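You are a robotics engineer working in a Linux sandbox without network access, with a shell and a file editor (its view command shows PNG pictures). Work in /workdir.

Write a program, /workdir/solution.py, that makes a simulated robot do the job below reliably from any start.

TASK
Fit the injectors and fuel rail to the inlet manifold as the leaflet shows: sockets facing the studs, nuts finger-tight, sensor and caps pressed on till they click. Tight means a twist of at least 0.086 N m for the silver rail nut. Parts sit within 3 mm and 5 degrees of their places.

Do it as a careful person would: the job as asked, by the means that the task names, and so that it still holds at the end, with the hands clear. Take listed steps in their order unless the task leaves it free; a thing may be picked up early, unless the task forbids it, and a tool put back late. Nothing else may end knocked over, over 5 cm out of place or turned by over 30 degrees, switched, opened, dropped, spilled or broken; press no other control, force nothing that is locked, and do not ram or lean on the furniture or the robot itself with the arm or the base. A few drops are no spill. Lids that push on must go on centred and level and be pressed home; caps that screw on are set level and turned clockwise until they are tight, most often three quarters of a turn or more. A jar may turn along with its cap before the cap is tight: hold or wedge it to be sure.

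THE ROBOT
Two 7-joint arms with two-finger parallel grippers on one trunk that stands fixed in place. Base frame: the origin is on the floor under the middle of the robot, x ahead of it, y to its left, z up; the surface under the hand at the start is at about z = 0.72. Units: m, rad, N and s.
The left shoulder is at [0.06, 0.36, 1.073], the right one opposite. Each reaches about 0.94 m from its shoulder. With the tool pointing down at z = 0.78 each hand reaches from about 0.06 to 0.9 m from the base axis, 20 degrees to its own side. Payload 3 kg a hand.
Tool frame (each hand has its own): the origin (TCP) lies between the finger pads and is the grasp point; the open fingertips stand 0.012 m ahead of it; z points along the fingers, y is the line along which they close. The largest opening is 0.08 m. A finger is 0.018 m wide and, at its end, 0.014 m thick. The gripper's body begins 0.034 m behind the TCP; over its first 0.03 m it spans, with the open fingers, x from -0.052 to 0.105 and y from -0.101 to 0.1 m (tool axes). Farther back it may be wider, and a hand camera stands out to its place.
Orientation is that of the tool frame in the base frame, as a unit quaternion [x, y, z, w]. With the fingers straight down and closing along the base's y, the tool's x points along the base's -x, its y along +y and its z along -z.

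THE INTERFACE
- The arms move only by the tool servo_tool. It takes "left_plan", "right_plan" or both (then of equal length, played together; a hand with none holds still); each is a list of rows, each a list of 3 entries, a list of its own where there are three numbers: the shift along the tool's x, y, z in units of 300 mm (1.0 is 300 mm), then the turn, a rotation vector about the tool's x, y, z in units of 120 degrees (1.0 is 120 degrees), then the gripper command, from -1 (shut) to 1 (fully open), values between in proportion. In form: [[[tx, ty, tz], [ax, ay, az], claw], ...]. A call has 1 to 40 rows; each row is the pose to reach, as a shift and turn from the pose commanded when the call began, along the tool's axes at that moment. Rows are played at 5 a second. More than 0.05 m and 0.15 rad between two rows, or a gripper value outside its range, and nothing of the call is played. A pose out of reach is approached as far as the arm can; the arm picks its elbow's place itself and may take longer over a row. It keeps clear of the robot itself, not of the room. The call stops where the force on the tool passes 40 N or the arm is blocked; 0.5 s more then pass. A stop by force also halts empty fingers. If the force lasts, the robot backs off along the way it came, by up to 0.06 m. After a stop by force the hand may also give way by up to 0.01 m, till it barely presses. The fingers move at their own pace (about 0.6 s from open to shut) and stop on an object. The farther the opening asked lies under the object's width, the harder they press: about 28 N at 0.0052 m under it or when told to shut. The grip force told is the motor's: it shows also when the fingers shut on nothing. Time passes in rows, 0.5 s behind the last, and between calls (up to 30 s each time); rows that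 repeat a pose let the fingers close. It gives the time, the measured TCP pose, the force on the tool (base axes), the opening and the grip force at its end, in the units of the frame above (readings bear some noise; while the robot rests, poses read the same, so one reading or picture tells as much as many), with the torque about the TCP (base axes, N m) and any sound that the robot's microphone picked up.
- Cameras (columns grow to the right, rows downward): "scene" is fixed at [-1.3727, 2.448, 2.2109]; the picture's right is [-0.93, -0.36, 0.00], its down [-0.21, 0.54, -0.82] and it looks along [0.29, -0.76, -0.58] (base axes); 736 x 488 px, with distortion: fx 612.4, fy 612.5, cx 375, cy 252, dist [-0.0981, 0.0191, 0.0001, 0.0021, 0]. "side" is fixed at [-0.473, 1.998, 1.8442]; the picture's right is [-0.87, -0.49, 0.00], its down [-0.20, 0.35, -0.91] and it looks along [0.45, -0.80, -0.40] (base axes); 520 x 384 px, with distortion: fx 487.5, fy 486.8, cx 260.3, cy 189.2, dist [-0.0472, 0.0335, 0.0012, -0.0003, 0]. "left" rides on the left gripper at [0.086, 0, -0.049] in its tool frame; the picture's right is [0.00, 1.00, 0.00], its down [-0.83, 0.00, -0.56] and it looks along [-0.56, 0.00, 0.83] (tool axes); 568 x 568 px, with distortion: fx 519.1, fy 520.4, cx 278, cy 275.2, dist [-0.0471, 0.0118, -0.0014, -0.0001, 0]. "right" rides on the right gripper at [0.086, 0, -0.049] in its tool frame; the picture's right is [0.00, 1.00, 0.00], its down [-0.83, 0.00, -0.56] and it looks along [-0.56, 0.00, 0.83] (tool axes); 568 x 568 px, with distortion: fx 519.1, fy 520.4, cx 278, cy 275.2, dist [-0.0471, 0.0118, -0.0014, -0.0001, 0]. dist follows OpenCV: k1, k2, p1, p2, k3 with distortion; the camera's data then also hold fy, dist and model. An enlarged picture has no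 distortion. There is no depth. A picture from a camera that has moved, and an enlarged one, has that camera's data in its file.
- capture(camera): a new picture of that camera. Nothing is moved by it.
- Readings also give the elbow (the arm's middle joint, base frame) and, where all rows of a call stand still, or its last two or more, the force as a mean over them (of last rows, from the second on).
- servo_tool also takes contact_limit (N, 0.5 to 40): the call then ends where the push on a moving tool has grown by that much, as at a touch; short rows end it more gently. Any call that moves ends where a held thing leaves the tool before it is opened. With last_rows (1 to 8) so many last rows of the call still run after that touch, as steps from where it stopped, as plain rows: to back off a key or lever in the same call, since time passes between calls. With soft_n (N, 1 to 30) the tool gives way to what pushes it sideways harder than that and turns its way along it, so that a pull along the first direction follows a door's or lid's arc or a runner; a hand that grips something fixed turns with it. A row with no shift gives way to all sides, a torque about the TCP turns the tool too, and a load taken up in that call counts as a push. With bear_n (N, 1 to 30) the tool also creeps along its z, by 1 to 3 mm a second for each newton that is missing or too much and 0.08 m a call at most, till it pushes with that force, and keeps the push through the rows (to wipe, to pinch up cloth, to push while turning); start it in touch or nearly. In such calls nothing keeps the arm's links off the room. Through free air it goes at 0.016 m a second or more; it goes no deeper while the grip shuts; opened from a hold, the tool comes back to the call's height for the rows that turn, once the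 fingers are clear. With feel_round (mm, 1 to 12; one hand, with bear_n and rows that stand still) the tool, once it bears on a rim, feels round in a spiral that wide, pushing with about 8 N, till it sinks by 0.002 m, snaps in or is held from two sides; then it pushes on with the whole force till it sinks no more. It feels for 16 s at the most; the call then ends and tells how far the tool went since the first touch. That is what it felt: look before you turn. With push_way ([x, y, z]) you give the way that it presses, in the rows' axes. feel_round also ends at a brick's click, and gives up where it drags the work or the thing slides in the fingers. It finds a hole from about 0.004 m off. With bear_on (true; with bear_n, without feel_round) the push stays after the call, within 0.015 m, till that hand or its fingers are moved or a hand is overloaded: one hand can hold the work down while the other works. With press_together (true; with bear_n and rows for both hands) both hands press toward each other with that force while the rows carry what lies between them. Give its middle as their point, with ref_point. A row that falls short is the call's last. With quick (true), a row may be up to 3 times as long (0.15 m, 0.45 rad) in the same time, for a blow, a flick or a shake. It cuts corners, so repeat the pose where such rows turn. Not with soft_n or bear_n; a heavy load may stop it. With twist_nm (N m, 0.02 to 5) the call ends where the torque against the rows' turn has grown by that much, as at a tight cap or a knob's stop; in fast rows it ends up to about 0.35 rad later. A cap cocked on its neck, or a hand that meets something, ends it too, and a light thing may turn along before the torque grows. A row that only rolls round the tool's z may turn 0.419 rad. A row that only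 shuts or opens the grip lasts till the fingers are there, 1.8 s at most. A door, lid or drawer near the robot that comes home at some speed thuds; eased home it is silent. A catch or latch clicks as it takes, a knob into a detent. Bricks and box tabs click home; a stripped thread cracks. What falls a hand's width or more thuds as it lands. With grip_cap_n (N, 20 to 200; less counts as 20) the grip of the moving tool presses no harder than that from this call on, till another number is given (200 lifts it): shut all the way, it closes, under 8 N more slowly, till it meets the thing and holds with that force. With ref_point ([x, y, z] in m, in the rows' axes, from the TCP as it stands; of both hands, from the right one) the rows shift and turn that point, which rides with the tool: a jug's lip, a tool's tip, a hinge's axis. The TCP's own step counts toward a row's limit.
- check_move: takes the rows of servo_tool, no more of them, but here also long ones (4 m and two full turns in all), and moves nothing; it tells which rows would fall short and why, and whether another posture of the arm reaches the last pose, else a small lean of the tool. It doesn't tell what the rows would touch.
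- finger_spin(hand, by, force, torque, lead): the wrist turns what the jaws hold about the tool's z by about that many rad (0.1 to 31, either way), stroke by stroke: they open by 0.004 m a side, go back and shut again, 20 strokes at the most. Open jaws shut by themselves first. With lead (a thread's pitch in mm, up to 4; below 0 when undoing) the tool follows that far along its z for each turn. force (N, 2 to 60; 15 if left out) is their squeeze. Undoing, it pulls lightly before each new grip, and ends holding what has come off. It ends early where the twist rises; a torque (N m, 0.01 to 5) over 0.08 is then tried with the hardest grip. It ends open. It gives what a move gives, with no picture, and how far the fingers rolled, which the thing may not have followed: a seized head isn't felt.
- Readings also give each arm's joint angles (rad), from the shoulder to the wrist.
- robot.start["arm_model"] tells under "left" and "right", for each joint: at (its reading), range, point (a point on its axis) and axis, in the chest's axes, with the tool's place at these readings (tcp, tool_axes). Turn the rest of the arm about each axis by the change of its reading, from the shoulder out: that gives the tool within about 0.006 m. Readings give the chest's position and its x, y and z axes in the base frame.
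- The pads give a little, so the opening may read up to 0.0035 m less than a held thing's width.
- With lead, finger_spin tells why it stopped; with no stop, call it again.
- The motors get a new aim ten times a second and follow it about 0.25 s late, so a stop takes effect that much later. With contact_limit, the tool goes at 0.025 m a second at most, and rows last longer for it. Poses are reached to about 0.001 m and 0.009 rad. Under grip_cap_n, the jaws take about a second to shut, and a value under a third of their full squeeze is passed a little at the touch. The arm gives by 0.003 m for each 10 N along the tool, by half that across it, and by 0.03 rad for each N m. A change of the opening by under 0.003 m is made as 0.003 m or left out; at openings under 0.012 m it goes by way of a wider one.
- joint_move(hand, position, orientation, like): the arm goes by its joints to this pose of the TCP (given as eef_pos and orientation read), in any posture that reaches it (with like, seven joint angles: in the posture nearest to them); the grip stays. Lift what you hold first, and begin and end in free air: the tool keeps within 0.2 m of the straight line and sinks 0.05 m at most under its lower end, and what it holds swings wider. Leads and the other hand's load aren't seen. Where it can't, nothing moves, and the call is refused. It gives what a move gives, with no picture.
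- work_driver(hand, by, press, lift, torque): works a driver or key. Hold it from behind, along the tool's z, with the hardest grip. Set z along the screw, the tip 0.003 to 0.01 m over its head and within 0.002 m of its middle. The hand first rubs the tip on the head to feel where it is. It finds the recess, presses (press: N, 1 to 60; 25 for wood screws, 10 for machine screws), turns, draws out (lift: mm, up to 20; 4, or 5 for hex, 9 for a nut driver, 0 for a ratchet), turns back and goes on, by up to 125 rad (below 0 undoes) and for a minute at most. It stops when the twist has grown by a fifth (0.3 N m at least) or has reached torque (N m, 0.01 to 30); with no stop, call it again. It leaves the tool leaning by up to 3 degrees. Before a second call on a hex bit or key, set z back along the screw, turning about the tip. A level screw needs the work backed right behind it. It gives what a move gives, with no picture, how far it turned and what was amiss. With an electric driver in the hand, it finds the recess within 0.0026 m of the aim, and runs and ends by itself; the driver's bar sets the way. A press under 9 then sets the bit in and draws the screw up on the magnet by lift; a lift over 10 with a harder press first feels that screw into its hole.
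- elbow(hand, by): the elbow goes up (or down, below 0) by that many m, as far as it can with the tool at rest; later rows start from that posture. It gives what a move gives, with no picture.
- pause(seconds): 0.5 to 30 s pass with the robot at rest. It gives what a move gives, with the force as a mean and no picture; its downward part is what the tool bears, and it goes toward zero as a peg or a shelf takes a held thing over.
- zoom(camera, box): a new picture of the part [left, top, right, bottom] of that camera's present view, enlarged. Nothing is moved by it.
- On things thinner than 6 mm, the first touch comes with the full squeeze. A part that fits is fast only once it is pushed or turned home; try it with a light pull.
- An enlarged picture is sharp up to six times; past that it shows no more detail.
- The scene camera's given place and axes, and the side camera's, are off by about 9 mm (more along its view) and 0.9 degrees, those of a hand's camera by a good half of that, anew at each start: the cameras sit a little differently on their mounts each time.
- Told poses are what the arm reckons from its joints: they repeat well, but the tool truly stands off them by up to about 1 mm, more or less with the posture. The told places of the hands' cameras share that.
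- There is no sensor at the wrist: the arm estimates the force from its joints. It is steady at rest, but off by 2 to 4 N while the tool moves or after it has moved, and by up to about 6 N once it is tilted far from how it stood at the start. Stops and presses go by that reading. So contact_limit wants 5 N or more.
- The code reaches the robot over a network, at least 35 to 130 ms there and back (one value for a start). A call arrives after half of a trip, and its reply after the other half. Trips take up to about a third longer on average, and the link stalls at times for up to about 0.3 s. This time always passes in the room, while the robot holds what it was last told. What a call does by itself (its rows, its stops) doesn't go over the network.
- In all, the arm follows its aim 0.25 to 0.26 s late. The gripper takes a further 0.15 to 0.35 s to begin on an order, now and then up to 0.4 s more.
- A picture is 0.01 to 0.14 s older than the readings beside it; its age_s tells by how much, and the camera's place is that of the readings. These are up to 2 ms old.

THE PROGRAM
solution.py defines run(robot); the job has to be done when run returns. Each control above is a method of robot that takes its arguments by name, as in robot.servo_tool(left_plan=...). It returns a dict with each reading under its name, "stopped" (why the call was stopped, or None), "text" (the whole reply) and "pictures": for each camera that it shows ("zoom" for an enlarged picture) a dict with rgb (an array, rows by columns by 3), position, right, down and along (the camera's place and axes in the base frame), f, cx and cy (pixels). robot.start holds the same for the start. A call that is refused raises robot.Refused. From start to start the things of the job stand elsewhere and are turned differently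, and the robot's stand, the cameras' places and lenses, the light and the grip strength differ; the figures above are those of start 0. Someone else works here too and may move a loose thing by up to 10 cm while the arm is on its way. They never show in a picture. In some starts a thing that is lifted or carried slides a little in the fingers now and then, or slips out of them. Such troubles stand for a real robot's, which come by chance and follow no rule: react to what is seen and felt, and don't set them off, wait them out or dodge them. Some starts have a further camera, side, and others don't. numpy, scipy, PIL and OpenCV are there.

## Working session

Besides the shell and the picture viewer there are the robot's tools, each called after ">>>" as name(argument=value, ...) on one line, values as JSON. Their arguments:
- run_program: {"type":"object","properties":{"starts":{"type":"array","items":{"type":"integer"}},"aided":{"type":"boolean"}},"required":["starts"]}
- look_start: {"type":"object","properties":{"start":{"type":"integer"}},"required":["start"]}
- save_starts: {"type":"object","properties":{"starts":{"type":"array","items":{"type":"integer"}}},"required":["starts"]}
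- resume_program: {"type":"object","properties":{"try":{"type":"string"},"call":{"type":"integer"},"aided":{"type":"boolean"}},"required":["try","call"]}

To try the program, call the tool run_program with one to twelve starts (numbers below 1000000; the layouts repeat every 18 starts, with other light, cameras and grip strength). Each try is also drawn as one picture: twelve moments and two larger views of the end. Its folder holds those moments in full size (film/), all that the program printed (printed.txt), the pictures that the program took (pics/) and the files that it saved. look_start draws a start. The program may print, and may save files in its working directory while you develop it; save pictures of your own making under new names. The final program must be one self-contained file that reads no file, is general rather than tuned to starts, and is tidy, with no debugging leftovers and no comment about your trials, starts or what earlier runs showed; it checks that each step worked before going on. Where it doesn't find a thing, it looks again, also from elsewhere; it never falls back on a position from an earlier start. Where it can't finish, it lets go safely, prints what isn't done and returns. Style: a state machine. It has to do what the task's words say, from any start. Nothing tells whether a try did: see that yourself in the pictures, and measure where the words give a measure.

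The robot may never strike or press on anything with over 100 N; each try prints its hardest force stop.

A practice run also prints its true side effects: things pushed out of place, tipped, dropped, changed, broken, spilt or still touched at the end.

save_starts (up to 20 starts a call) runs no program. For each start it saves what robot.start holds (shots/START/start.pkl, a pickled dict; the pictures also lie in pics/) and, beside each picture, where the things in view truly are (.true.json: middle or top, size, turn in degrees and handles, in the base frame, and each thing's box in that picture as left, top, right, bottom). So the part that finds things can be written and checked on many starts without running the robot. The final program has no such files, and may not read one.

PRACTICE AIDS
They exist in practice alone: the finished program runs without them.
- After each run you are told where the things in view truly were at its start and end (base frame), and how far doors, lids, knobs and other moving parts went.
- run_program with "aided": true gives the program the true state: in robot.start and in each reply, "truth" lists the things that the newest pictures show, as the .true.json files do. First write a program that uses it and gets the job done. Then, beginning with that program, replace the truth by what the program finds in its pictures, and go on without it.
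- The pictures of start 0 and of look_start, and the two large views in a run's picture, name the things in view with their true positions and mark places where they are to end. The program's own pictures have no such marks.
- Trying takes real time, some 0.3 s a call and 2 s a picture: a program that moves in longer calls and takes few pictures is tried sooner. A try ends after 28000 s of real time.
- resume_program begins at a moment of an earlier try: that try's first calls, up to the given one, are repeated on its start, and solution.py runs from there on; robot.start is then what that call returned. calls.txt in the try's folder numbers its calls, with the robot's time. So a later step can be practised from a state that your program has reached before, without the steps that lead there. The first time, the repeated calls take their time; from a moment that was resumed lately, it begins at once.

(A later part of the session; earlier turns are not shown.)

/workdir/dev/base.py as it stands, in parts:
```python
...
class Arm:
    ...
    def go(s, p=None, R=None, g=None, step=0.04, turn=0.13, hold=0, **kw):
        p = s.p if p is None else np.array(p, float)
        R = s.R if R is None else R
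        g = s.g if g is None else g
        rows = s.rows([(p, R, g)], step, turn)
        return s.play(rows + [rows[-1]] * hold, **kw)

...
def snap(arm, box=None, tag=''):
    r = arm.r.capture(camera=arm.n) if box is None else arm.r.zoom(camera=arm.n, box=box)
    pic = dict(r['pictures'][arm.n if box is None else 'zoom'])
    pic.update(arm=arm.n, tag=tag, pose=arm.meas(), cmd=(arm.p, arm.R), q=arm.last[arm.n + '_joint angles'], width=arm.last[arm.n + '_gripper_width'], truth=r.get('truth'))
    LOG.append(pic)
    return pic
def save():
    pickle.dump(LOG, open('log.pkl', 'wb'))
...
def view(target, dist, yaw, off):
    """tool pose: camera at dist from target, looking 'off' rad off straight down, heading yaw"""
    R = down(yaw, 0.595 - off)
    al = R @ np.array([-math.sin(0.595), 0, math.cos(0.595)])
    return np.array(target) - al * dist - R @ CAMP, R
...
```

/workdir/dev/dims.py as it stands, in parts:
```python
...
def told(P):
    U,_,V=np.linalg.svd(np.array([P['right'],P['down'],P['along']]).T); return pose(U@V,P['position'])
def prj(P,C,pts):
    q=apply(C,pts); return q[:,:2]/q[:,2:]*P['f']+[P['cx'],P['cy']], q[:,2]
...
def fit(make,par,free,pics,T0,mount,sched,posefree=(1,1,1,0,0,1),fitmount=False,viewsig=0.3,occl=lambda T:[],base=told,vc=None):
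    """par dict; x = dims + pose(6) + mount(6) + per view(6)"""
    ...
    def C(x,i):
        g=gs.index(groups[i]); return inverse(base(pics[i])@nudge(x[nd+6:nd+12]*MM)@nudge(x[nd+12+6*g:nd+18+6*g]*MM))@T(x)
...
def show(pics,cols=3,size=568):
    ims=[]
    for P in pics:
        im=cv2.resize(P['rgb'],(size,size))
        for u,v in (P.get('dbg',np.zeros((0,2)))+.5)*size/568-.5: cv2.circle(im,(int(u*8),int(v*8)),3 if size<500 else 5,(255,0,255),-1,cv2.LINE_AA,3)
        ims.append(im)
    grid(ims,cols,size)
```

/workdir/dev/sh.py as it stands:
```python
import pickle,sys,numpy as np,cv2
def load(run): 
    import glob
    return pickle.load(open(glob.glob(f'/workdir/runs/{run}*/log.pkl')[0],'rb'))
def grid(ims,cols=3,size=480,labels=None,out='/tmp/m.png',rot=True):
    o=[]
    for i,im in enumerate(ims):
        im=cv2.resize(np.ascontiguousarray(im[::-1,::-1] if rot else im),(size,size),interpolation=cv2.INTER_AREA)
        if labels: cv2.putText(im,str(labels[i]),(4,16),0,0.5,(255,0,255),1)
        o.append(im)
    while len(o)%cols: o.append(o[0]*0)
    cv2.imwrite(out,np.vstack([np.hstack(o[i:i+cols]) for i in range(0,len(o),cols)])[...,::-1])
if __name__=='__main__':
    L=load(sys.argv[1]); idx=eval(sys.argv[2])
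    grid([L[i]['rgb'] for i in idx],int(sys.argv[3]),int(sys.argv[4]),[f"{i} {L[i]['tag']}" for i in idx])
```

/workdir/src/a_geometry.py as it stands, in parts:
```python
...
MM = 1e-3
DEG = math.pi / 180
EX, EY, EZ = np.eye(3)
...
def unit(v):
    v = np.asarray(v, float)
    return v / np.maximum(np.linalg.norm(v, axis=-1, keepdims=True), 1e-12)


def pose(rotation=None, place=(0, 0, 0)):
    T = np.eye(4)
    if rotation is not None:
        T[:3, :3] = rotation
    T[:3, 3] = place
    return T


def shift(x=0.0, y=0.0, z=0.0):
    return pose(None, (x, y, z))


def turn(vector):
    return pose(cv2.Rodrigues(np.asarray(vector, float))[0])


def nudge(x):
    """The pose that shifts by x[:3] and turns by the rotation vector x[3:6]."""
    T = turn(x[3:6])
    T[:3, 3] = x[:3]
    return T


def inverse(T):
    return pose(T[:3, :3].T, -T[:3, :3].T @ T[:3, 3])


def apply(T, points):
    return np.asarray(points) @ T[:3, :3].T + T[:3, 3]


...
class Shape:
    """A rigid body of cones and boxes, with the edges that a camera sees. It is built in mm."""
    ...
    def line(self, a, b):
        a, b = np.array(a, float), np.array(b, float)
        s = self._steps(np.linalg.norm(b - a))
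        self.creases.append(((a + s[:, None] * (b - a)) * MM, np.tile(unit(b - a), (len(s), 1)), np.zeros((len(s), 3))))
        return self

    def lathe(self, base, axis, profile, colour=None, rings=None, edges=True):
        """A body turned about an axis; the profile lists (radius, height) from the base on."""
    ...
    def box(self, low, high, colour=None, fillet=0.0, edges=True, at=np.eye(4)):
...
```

View /tmp/m2.png

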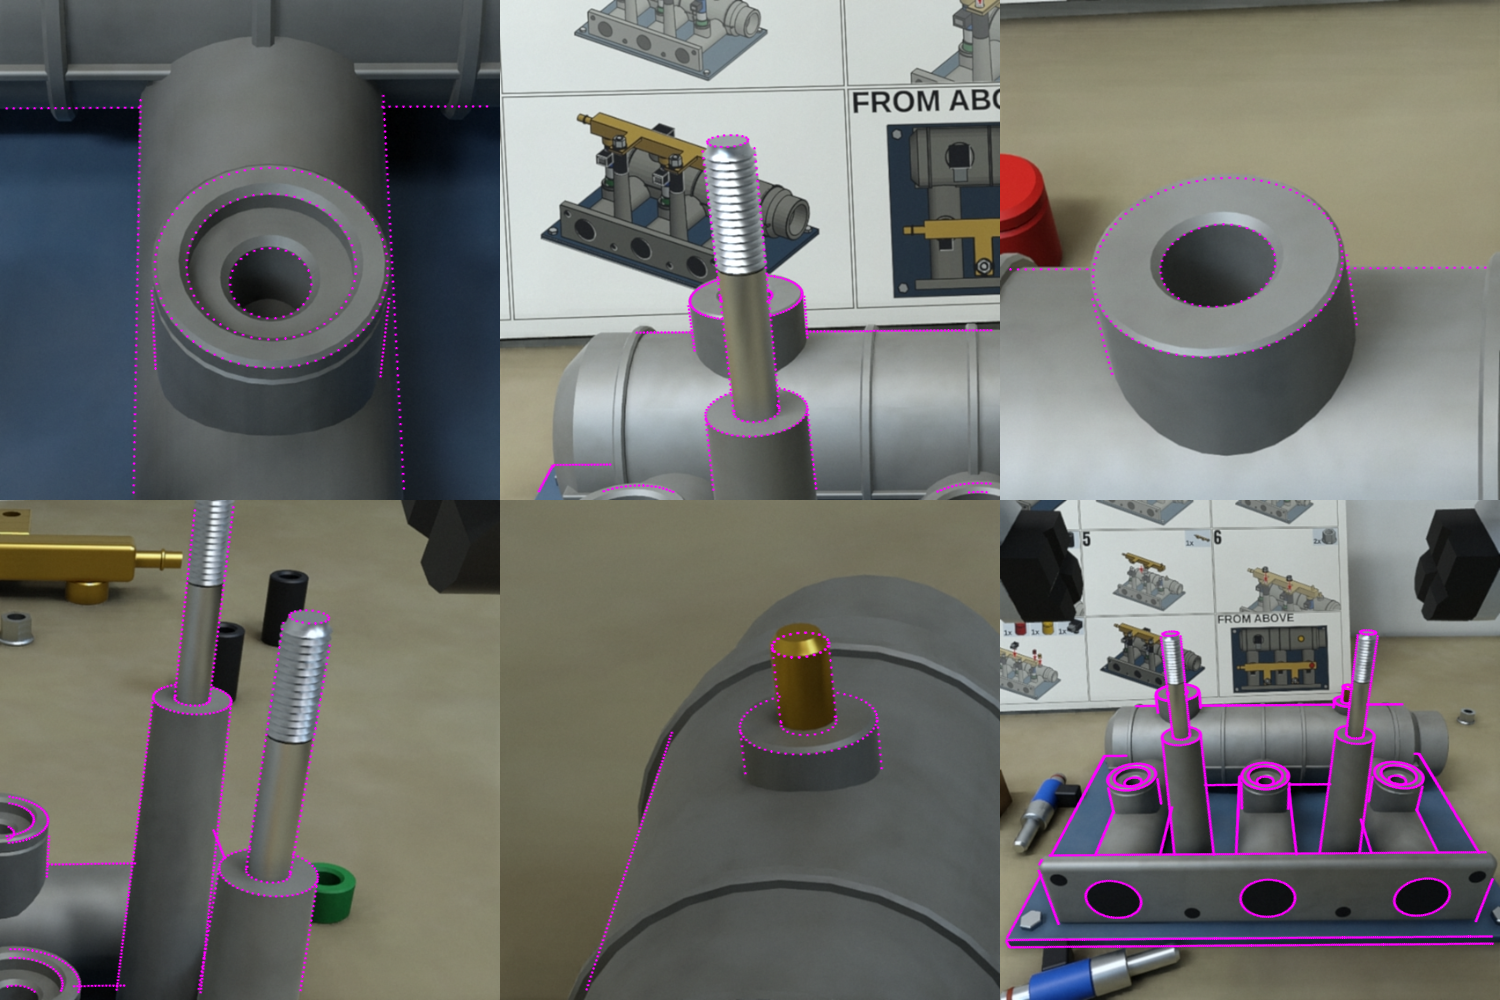

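View /tmp/m.png

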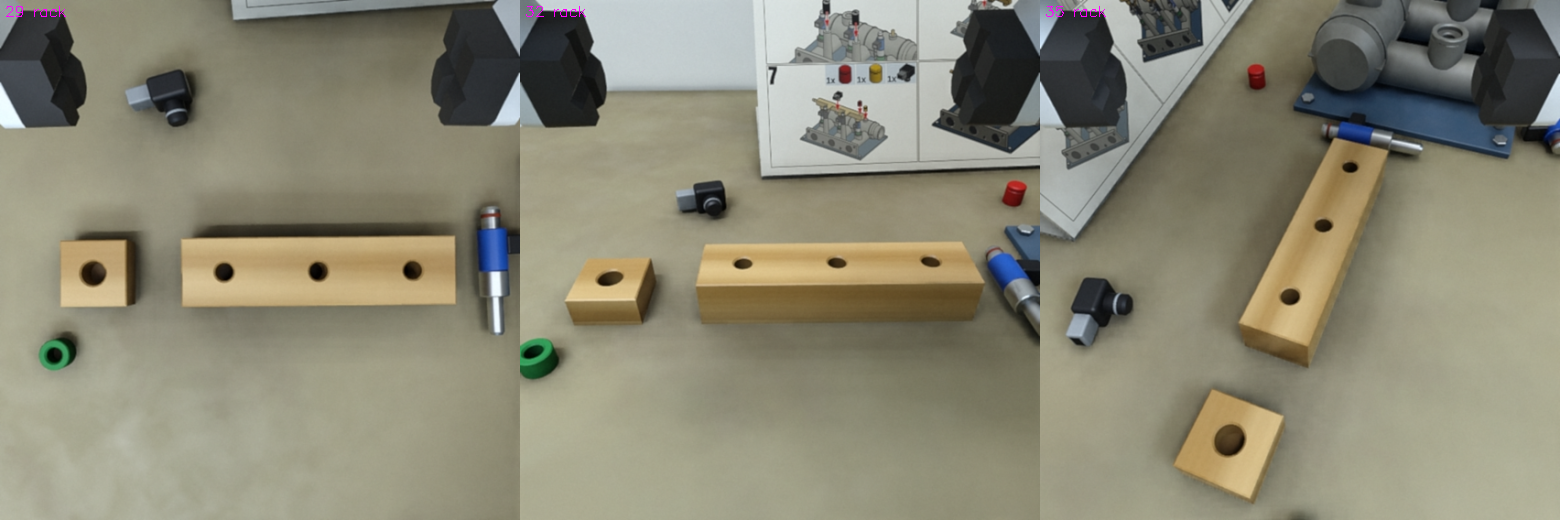

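```bash
cd /workdir/dev
cat > d_parts.py <<'EOF'
from dims import *
L=load('007'); _,TM,m=pickle.load(open('/tmp/man.pk','rb'))
def hit(i,x,y,z,size=520,m=m):
    P=L[i]; C=told(P)@nudge(m*MM); u=567.5-(x+.5)*568/size; v=567.5-(y+.5)*568/size
    d=C[:3,:3]@[(u-P['cx'])/P['f'],(v-P['cy'])/P['f'],1]; return C[:3,3]+d*(z-C[2,3])/d[2]
def rack(x0,x1,y0,y1,h,hx,hy,hp,hr,b0,b1,c0,c1,bh,bx,by,br):
    S=Shape(1.0)
    S.box((x0,y0,0),(x1,y1,h),fillet=0.6).box((b0,c0,0),(b1,c1,bh),fillet=0.6)
    for k in (-1,0,1): S.ring((hx,hy+k*hp,0),EZ,hr,h-1)
    S.ring((bx,by,0),EZ,br,bh-1)
    return S
if __name__=='__main__':
    a=apply(inverse(TM),hit(29,318,271,.749))*1000; b=apply(inverse(TM),hit(29,93,273,.739))*1000; print(a,b)
    par=dict(x0=a[0]-20,x1=a[0]+20,y0=a[1]-80,y1=a[1]+80,h=29,hx=a[0],hy=a[1],hp=55,hr=5,b0=b[0]-20,b1=b[0]+20,c0=b[1]-20,c1=b[1]+20,bh=19,bx=b[0],by=b[1],br=7)
    fit(rack,par,list(par),L[29:36],TM,m,[2,1.5,1,1,.7,.5,.4,.3,.2],posefree=(0,)*6)
    keep=[L[32],L[34]]
    def ring(r,h,c,ri,ci):
        return Shape(0.4).lathe((0,0,0),EZ,[(r-c,0),(r,c),(r,h-c),(r-c,h)],rings=(1,2)).ring((0,0,0),EZ,ri,h-ci)
    print('seal'); fit(ring,dict(r=9.5,h=12,c=.5,ri=5,ci=1),['r','h','ri'],L[42:45],shift(.612,.563,.7195),m,[2,1.5,1,.7,.5,.3,.2,.1],posefree=(1,1,1,0,0,0),viewsig=0.4)
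    keep+=[L[43]]
    def inj(r,rn,rt,h1,h2,h3,h4,s0,s1,sx,sw,rc):
        S=Shape(0.5)
        S.lathe((0,0,0),EZ,[(rn-1,0),(rn,1.5),(rn,h1),(rc,h1),(rc,h2),(r,h2),(r,h3),(rt,h3),(rt,h4-2),(rt-1.5,h4)],rings=(0,3,5,6,9))
        S.box((-sx,-sw,s0),(-5,sw,s1),fillet=1.5)
        return S
    tip=hit(36,276,340,.728,400); top=hit(36,70,106,.728,400); z=unit(top-tip); print(np.linalg.norm(top-tip))
    x=np.cross(EZ,z)*np.sign(np.cross(EZ,z)@(tip-hit(36,190,120,.728,400))*0+1)
    if x@(hit(36,190,120,.728,400)-tip)>0: x=-x
    T=pose(np.column_stack([x,np.cross(z,x),z]),tip)
    par=dict(r=8.5,rc=8.5,rn=4.5,rt=5.5,h1=24,h2=40,h3=66,h4=80,s0=50,s1=62,sx=21.5,sw=7)
    fit(inj,par,list(par),L[36:39],T,m,[2,1.5,1,.7,.5,.4,.3,.2,.1],posefree=(1,)*6,viewsig=0.4)
    keep+=L[36:39]
    show(keep,3,450)
EOF
python3 d_parts.py
```

```text
[ 35.08 269.33  29.88] [ 35.24 404.19  19.88]
found 0.98 pose [626.88 129.79 719.12] [-0.    0.    0.13] mount [-1.24  1.38 -6.39  3.41 -1.46  5.  ] view rms [0.18 0.14 0.19 0.07 0.05 0.06]
{'x0': 15.17, 'x1': 55.25, 'y0': 189.48, 'y1': 349.42, 'h': 30.31, 'hx': 35.08, 'hy': 269.33, 'hp': 55.0, 'hr': 5.0, 'b0': 15.17, 'b1': 55.35, 'c0': 384.58, 'c1': 424.64, 'bh': 19.86, 'bx': 35.24, 'by': 404.19, 'br': 7.0}
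seal
found 0.99 pose [610.99 561.81 719.45] [-0. -0. -0.] mount [-1.24  1.38 -6.39  3.41 -1.46  5.  ] view rms [0.15 0.06 0.06 0.04 0.04 0.01]
{'r': 9.51, 'h': 12.28, 'ri': 5.0}
0.08043496311059936
found 0.69 pose [440.92 204.73 726.56] [ 48.27  96.38 103.65] mount [-1.24  1.38 -6.39  3.41 -1.46  5.  ] view rms [0.44 0.28 0.27 0.02 0.09 0.09]
{'r': 8.52, 'rc': 8.2, 'rn': 3.86, 'rt': 5.7, 'h1': 23.35, 'h2': 38.4, 'h3': 64.8, 'h4': 77.04, 's0': 48.72, 's1': 60.5, 'sx': 22.0, 'sw': 6.96}
```

View /tmp/m.png

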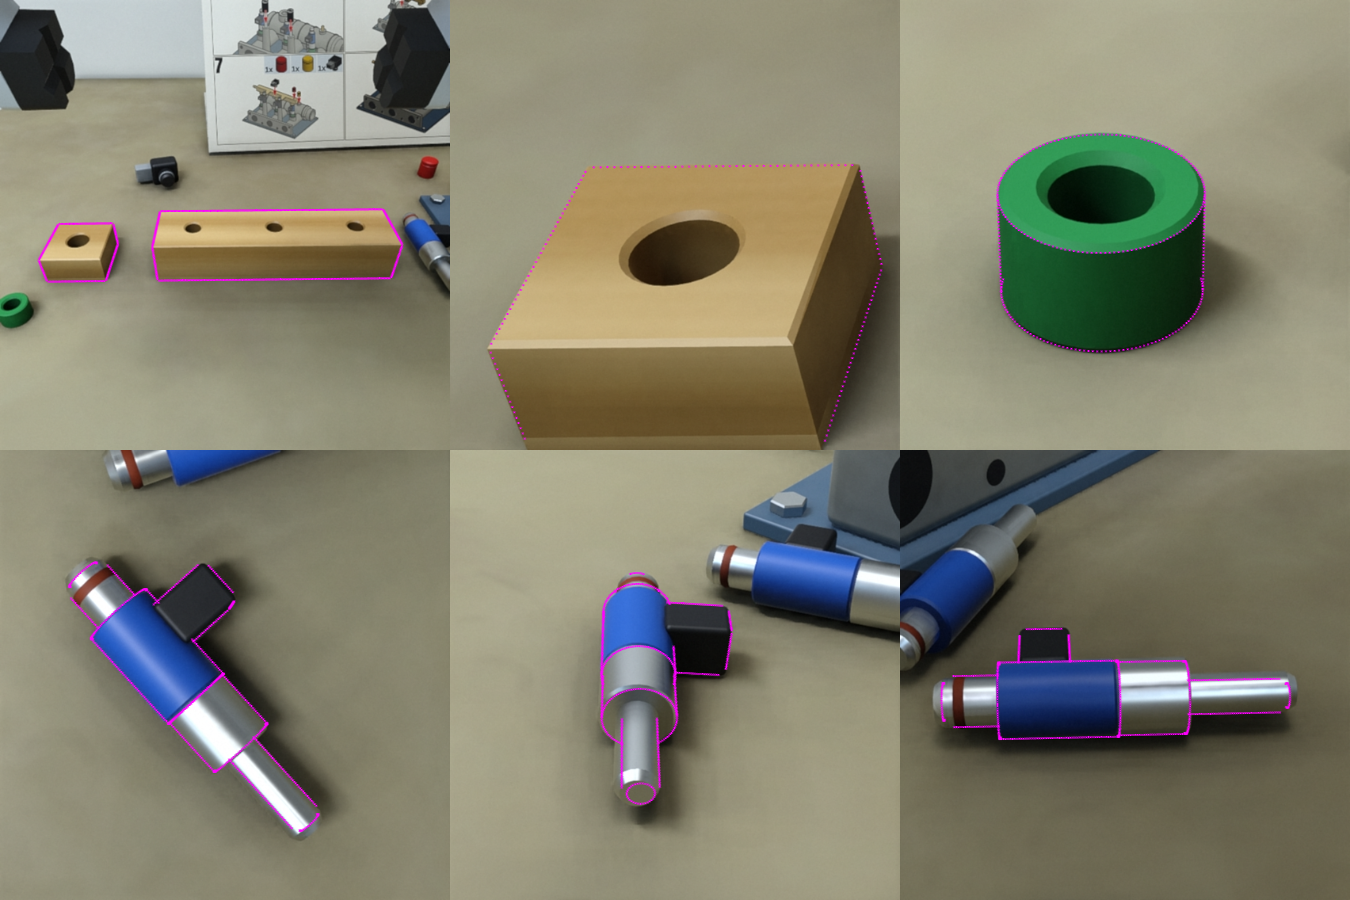

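```bash
cd /workdir; cat > dev/e1.py <<'EOF'
def run(robot):
    L = Arm(robot, 'left'); Rr = Arm(robot, 'right')
    def v(A,t,d,yaw,off,tag,zooms=(),full=True):
        p,R=view(t,d,yaw,off)
        A.go(p,R,1,hold=4); A.last=robot.pause(seconds=0.5)
        if full: snap(A,[0,0,568,568],tag)
        for P,h in zooms: snap(A,box(A,P,h),tag+'z')
    t=[0.767,0.494,0.731]
    for yaw,off,d in [(0,0.15,0.2),(-0.4,1.15,0.25),(0.9,0.9,0.2),(-1.3,0.8,0.2)]:
        v(L,t,d,yaw,off,'sensor',[(t,0.03)],False)
    v(L,[0.9,0.25,0.85],0.5,-1.2,0.9,'leaf')
    v(L,[0.9,0.25,0.85],0.55,0,0.9,'leaf')
    save()
EOF
cat dev/base.py dev/e1.py > solution.py
cat > dev/rect.py <<'EOF'
from dims import *
def rect(P,m,T,xr,yr,res=0.1,step=5,C=None):
    """picture on the plane z=0 of T; x to the right, y up"""
    xs=np.arange(xr[0],xr[1],res); ys=np.arange(yr[1],yr[0],-res)
    X,Y=np.meshgrid(xs,ys); pts=np.stack([X,Y,0*X],-1).reshape(-1,3)*MM
    uv=prj(P,inverse(told(P)@nudge(np.array(m)*MM))@T,pts)[0].reshape(X.shape+(2,)).astype(np.float32)
    im=cv2.remap(P['rgb'],uv[...,0],uv[...,1],cv2.INTER_CUBIC); im=(255*(im/255.)**0.7).astype(np.uint8); o=im.copy()
    for g in range(-400,400,step):
        if xr[0]<g<xr[1]: u=round((g-xr[0])/res); cv2.line(o,(u,0),(u,9999),(255,0,255),1); g%(2*step) or cv2.putText(im,str(g),(u+2,12),0,0.4,(255,255,0),1)
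        if yr[0]<g<yr[1]: v=round((yr[1]-g)/res); cv2.line(o,(0,v),(9999,v),(255,0,255),1); g%(2*step) or cv2.putText(im,str(g),(2,v-2),0,0.4,(255,255,0),1)
    return cv2.addWeighted(im,0.75,o,0.25,0)
def facing(P,T):
    """plane through T's z axis facing the camera: x = T's z"""
    z=T[:3,2]; n=P['position']-T[:3,3]; n=unit(n-z*(n@z)); return pose(np.column_stack([z,np.cross(n,z),n]),T[:3,3])
def sheet(rows,out='/tmp/m.png'):
    R=[]
    for r in rows:
        h=max(i.shape[0] for i in r); R.append(np.hstack([np.pad(i,((0,h-i.shape[0]),(0,4),(0,0))) for i in r]))
    w=max(r.shape[1] for r in R); cv2.imwrite(out,np.vstack([np.pad(r,((0,4),(0,w-r.shape[1]),(0,0))) for r in R])[...,::-1])
EOF
cat > dev/d3.py <<'EOF'
from rect import *
from d_parts import L,m,hit
T=pose(Rotation.from_rotvec(np.radians([48.27,96.38,103.65])).as_matrix(),np.array([440.92,204.73,726.56])*MM)@shift(0,0,-0.0012)
rows=[[rect(L[i],m,facing(L[i],T),(-4,84),(-12,24),0.11) for i in (36,38)]]
def ring(r,h,c,ri,ci):
    return Shape(0.4).lathe((0,0,0),EZ,[(r-c,0),(r,c),(r,h-c),(r-c,h)],rings=(1,2)).ring((0,0,0),EZ,ri,h)
mr=np.zeros(6)
def ring2(r,h,c): return Shape(0.4).lathe((0,0,0),EZ,[(r-c,0),(r,c),(r,h-c),(r-c,h)],rings=(1,2))
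# right mount from truth-less consistency of three parts
print('spacer'); _,Ts,mr=fit(ring2,dict(r=8.5,h=30,c=.7),[],L[54:57],shift(.522,-.167,.72),mr,[4,3,2,1.5,1,.7,.5,.3,.2,.1],posefree=(1,1,1,0,0,0),viewsig=0.2,fitmount=True)
fit(ring2,dict(r=8.5,h=30,c=.7),['r','h'],L[54:57],Ts,mr,[.3,.2,.1],posefree=(1,1,1,0,0,0),viewsig=0.2)
print('cap'); _,Tc,_=fit(ring2,dict(r=7.5,h=17,c=.7),['r','h'],L[57:60],shift(.651,-.14,.72),mr,[2,1.5,1,.7,.5,.3,.2,.1],posefree=(1,1,1,0,0,0),viewsig=0.4)
pickle.dump(mr,open('/tmp/mr.pk','wb'))
n=hit(51,223,203,.731,400,mr); print(n)
Tn=pose(None,n-[0,0,.011])
r=[rect(L[51],mr,pose(None,n),(-11,11),(-11,11),0.07),rect(L[52],mr,facing(L[52],Tn),(-8,18),(-11,11),0.07),rect(L[54],mr,Ts@shift(z=.03),(-11,11),(-11,11),0.07)]
rows.append(r)
Tr=pose(turn(EZ*-6*DEG)[:3,:3],(.627,-.32,.72))
rows.append([rect(L[45],mr,Tr@shift(z=.029),(-120,120),(-40,40),0.16)])
rows.append([rect(L[60],mr,Tr@shift(y=.020)@turn(EX*np.pi/2),(-120,120),(-15,55),0.16)])
sheet(rows)
EOF
cd dev; python3 d3.py
```

```text
spacer
found 0.94 pose [ 522.46 -165.86  718.39] [ 0. -0.  0.] mount [2.5  1.16 3.32 6.94 4.99 1.93] view rms [0.11 0.04 0.07 0.   0.03 0.01]
{}
found 0.98 pose [ 522.5  -165.88  717.65] [ 0. -0.  0.] mount [2.5  1.16 3.32 6.94 4.99 1.93] view rms [0.11 0.05 0.08 0.02 0.03 0.01]
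{'r': 8.48, 'h': 30.77}
cap
found 0.96 pose [ 651.26 -139.27  717.78] [ 0. -0. -0.] mount [2.5  1.16 3.32 6.94 4.99 1.93] view rms [0.03 0.1  0.08 0.02 0.01 0.01]
{'r': 7.5, 'h': 16.9}
[ 0.6  -0.24  0.73]
```

View /tmp/m.png

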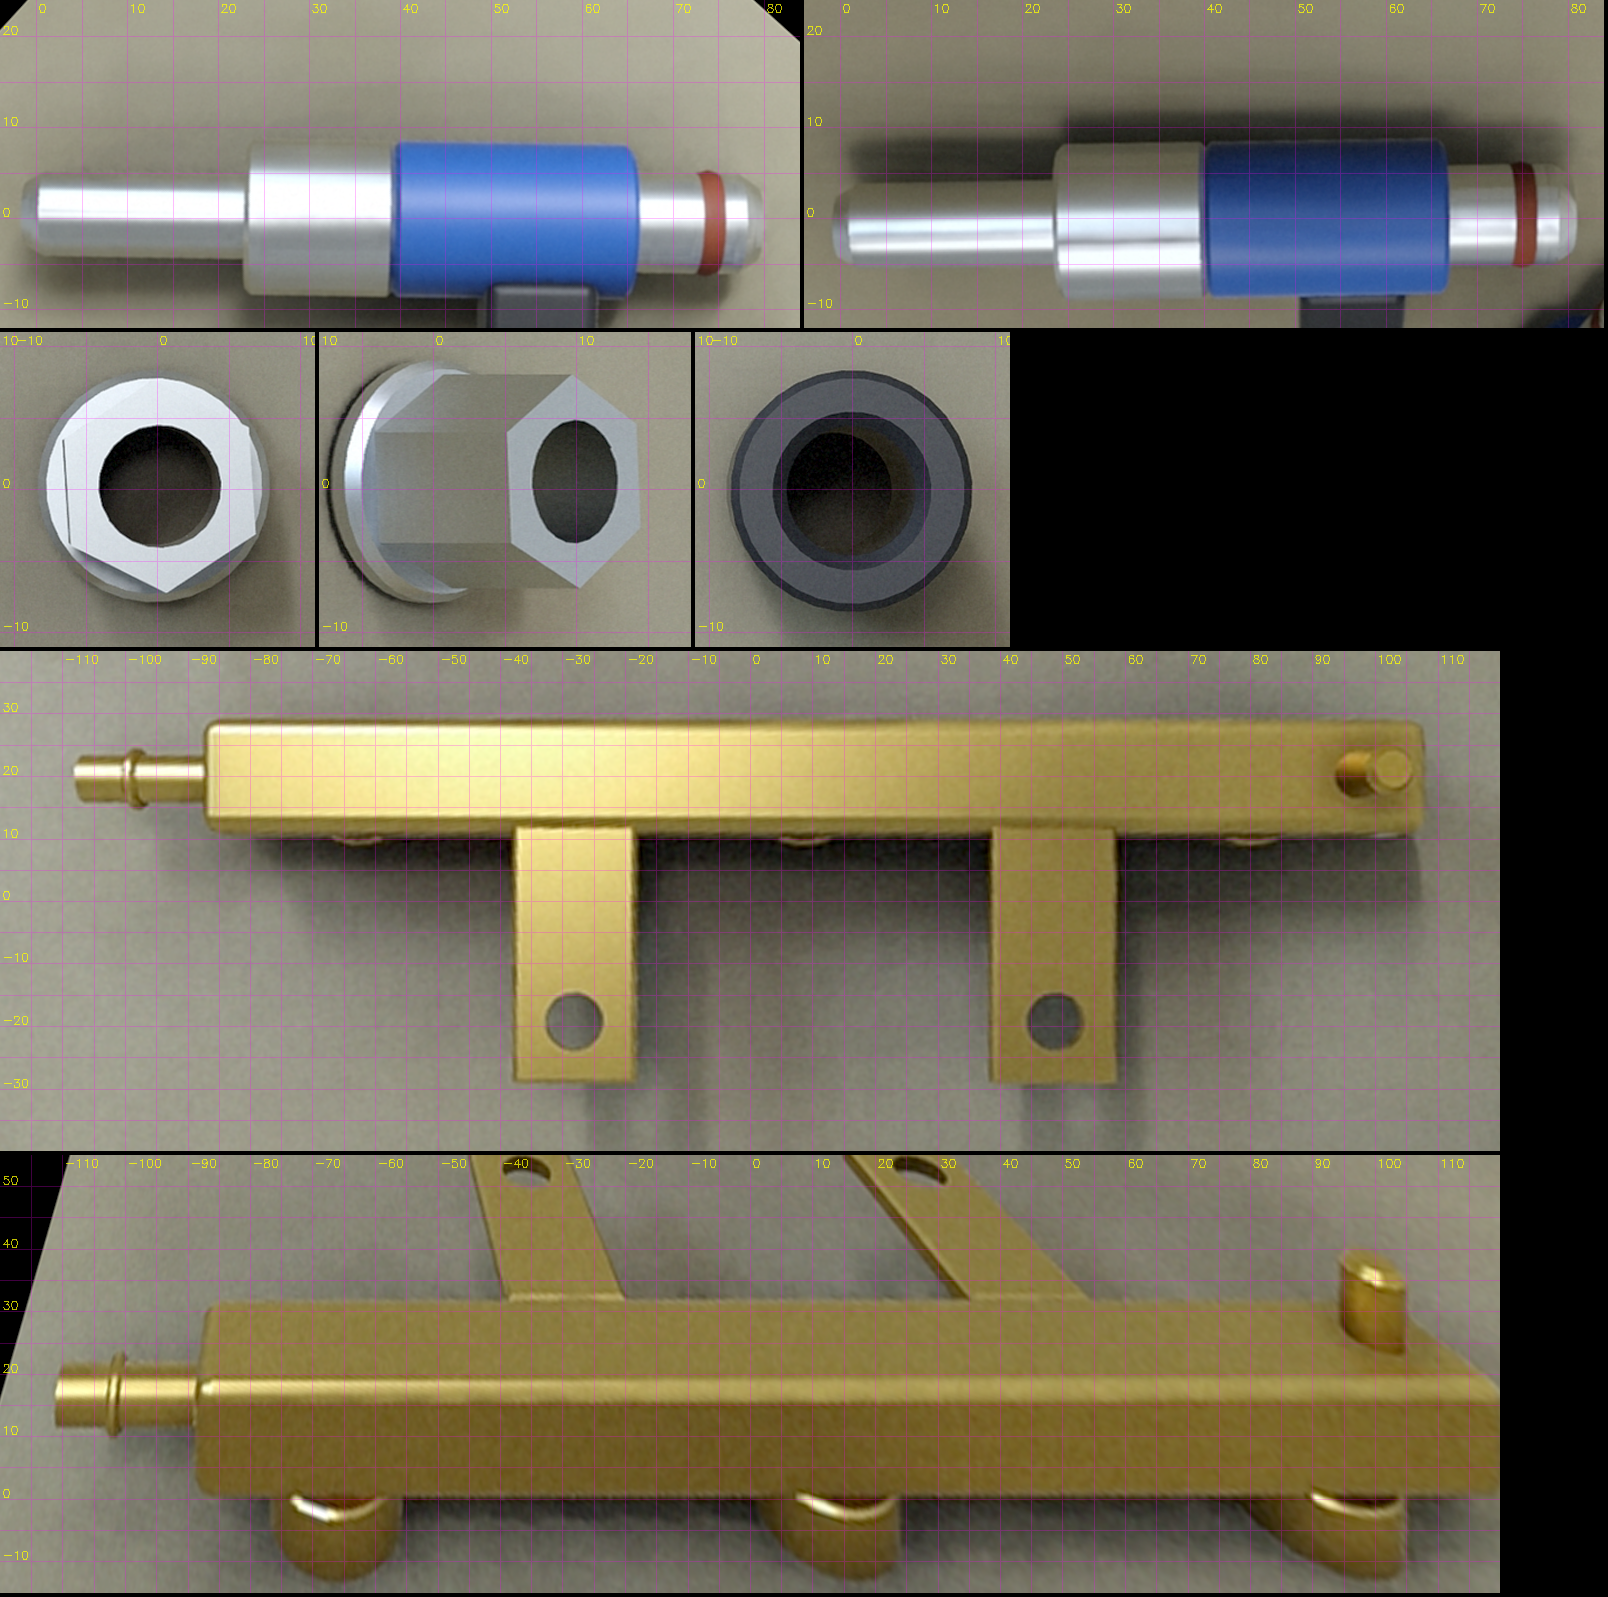

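>>> run_program(starts=[0])

```text
start 0: the program ran to its end; ended at 28 s after 18 calls; force stops 0; side effects: none; picture: runs/008_start0/film.png
truly, at the start (base frame, m): fuel injector middle [0.542, 0.215, 0.728], turned -161.0 degrees; fuel injector middle [0.663, 0.281, 0.728], turned 92.0 degrees; fuel injector middle [0.474, 0.226, 0.728], turned 131.0 degrees; rail spacer middle [0.522, -0.167, 0.735], turned 5.0 degrees; fuel rail middle [0.627, -0.32, 0.74], turned -6.0 degrees; silver rail nut middle [0.601, -0.237, 0.725], turned -116.0 degrees; silver rail nut middle [0.809, -0.075, 0.725], turned 62.0 degrees; air sensor middle [0.768, 0.495, 0.731], turned 157.0 degrees; yellow vacuum cap middle [0.651, -0.14, 0.728], turned -18.0 degrees; red valve cap middle [0.782, 0.242, 0.728], turned -90.0 degrees
truly, at the end (base frame, m): fuel injector middle [0.542, 0.215, 0.728], turned -161.0 degrees; fuel injector middle [0.663, 0.281, 0.728], turned 92.0 degrees; fuel injector middle [0.474, 0.226, 0.728], turned 131.0 degrees; rail spacer middle [0.522, -0.167, 0.735], turned 5.0 degrees; fuel rail middle [0.627, -0.32, 0.74], turned -6.0 degrees; silver rail nut middle [0.601, -0.237, 0.725], turned -116.0 degrees; silver rail nut middle [0.809, -0.075, 0.725], turned 62.0 degrees; air sensor middle [0.768, 0.495, 0.731], turned 157.0 degrees; yellow vacuum cap middle [0.651, -0.14, 0.728], turned -18.0 degrees; red valve cap middle [0.782, 0.242, 0.728], turned -90.0 degrees
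```

```bash
cd /workdir/dev
cat > d4.py <<'EOF'
from rect import *
from d_parts import L,m
mr=pickle.load(open('/tmp/mr.pk','rb'))
def rail(y0,y1,w,z0,z1,cr,tw,tx,t0,t1,hr,vy,vr,vh,pr,pz,py):
    S=Shape(0.7)
    S.box((-w,y0,z0),(w,y1,z1),fillet=2.5)
    for y in (-78,0,78): S.lathe((0,y,0),EZ,[(cr,0.5),(cr,z0-1)],rings=(0,))
    for y in (-39,39):
        S.box((tx,y-tw,t0),(-5,y+tw,t1),fillet=0.5); S.ring((-40,y,0),EZ,hr,t1)
    S.lathe((0,vy,0),EZ,[(vr,z1),(vr,vh-1),(vr-1,vh)],rings=(0,1))
    S.lathe((0,0,pz),EY,[(pr,y1),(pr,py)],rings=(1,))
    return S
par=dict(y0=-98,y1=98,w=9,z0=10,z1=28,cr=10.3,tw=10,tx=-50,t0=25,t1=28,hr=4.6,vy=-88,vr=3.6,vh=40,pr=3.9,pz=19,py=122)
Tr=pose(turn(EZ*-6*DEG)[:3,:3],(.627,-.32,.718))@shift(.009,.0205)@turn(EZ*np.pi/2)
pics=L[45:51]+L[60:63]
_,Tr,mr=fit(rail,par,[],pics,Tr,mr,[2,1.5,1,.7,.5],fitmount=True)
fit(rail,par,list(par),pics,Tr,mr,[.7,.5,.4,.3,.2,.15],fitmount=True)
K=load('008')
Ts=pose(turn(EZ*157*DEG)[:3,:3],(.767,.494,.7305))
rows=[[rect(K[0],m,Ts@shift(z=.011),(-25,25),(-25,25),0.13)]+[cv2.resize(p['rgb'][::-1,::-1],(385,385)) for p in K[1:4]]]
H=[]
for i,ax in ((63,0),(66,1)):
    P=L[i]; T=pose(P['other'][1],P['other'][0]); 
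    F=pose(np.column_stack([np.eye(3)[ax],-EZ,np.cross(np.eye(3)[ax],-EZ)]))
    H.append(rect(P,mr,T@F,(-130,130),(-20,250),0.4,10))
P=L[73]; T=pose(P['other'][1],P['other'][0]); H.append(rect(P,mr,T@F@shift(z=0),(-30,30),(-16,92),0.16,5))
rows.append(H)
rows.append([cv2.resize(p['rgb'][::-1,::-1],(400,400)) for p in K[4:6]]+[cv2.resize(L[i]['rgb'],(400,400)) for i in (65,74)])
sheet(rows)
EOF
python3 d4.py | tail -3
```

```text
{}
found 0.9 pose [ 640.42 -301.16  718.79] [-0.   -0.   83.92] mount [1.43 1.37 2.57 5.61 8.53 2.43] view rms [0.18 0.23 0.19 0.19 0.06 0.27]
{'y0': -99.93, 'y1': 99.81, 'w': 9.37, 'z0': 10.63, 'z1': 28.0, 'cr': 10.49, 'tw': 9.93, 'tx': -49.92, 't0': 24.01, 't1': 28.19, 'hr': 4.68, 'vy': -88.16, 'vr': 3.67, 'vh': 39.84, 'pr': 3.85, 'pz': 19.24, 'py': 121.96}
```

View /tmp/m.png

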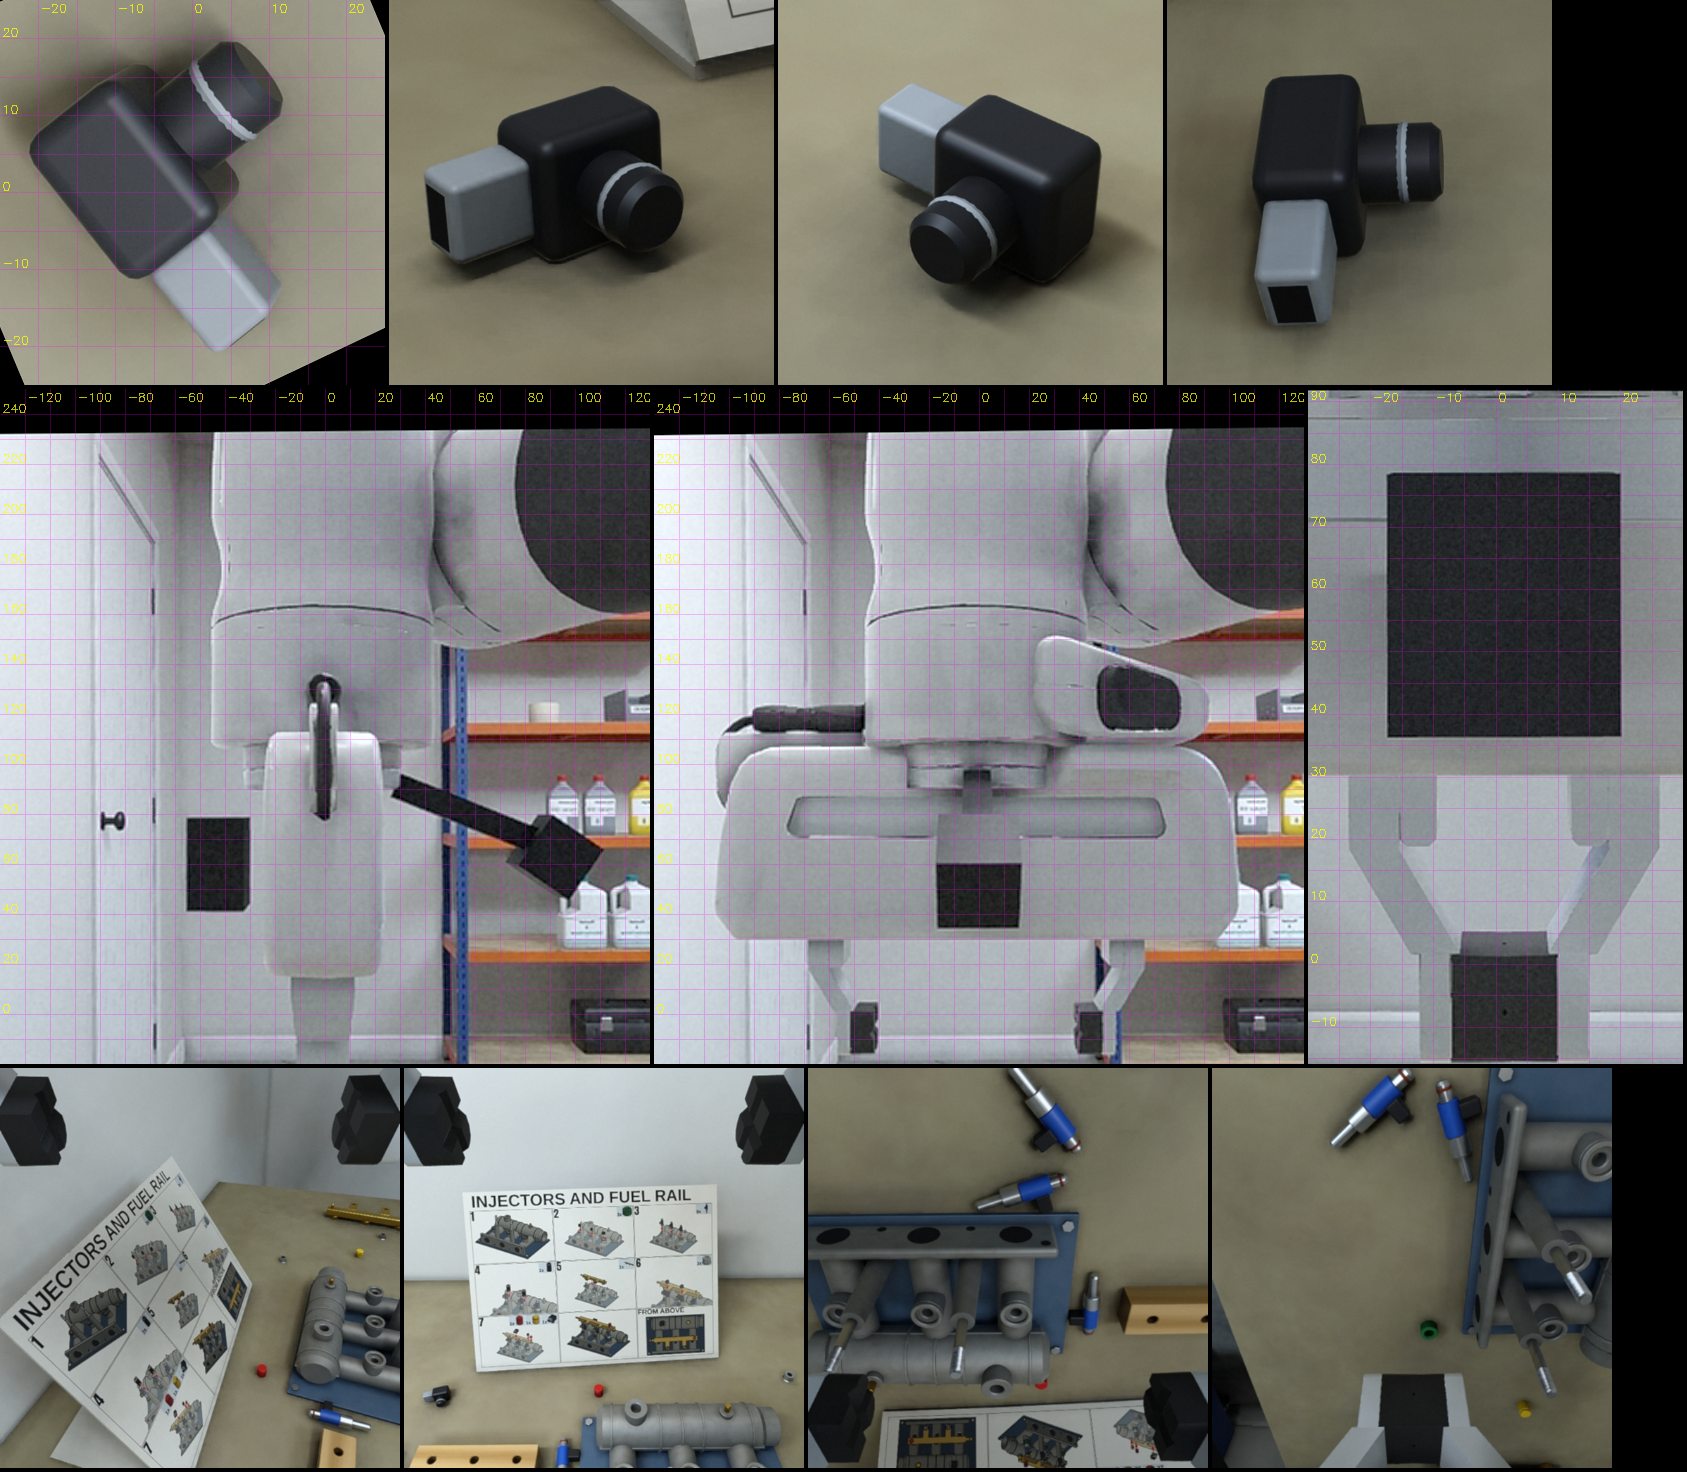

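```bash
cd /workdir/dev
cat > d5.py <<'EOF'
from rect import *
from d_parts import L,m
K=load('008')[:4]
def sensor(r,h0,h1,x0,x1,w,s0,sw,z0,z1):
    S=Shape(0.4)
    S.lathe((0,0,0),EZ,[(r-1.5,0),(r,2),(r,h0)],rings=(0,))
    S.box((x0,-w,h0),(x1,w,h1),fillet=2.5).box((s0,-sw,z0),(x0+2,sw,z1),fillet=1.2)
    return S
Ts=pose(turn(EZ*157*DEG)[:3,:3],(.767,.494,.7305))
z=unit(Ts[:3,:3]@[-15,-11.5,0]); x=unit(Ts[:3,:3]@[-11.5,15,0]); T=pose(np.column_stack([x,np.cross(z,x),z]),apply(Ts,[.0085,.0155,0]))
par=dict(r=6.5,h0=13,h1=29,x0=-12,x1=12,w=11,s0=-26,sw=7,z0=15.5,z1=26)
_,T,_=fit(sensor,par,[],K,T,m,[2,1.5,1,.7,.5],posefree=(1,)*6)
fit(sensor,par,list(par),K,T,m,[1,.7,.5,.4,.3,.2,.15],posefree=(1,)*6)
show(K,4,330)
EOF
python3 d5.py | tail -2
```

```text
found 0.98 pose [754.78 483.66 730.59] [-76.07  57.77 -57.63] mount [-1.24  1.38 -6.39  3.41 -1.46  5.  ] view rms [0.14 0.14 0.06 0.04 0.04 0.02]
{'r': 6.59, 'h0': 13.2, 'h1': 28.86, 'x0': -11.79, 'x1': 11.78, 'w': 10.87, 's0': -25.93, 'sw': 6.91, 'z0': 17.12, 'z1': 26.98}
```

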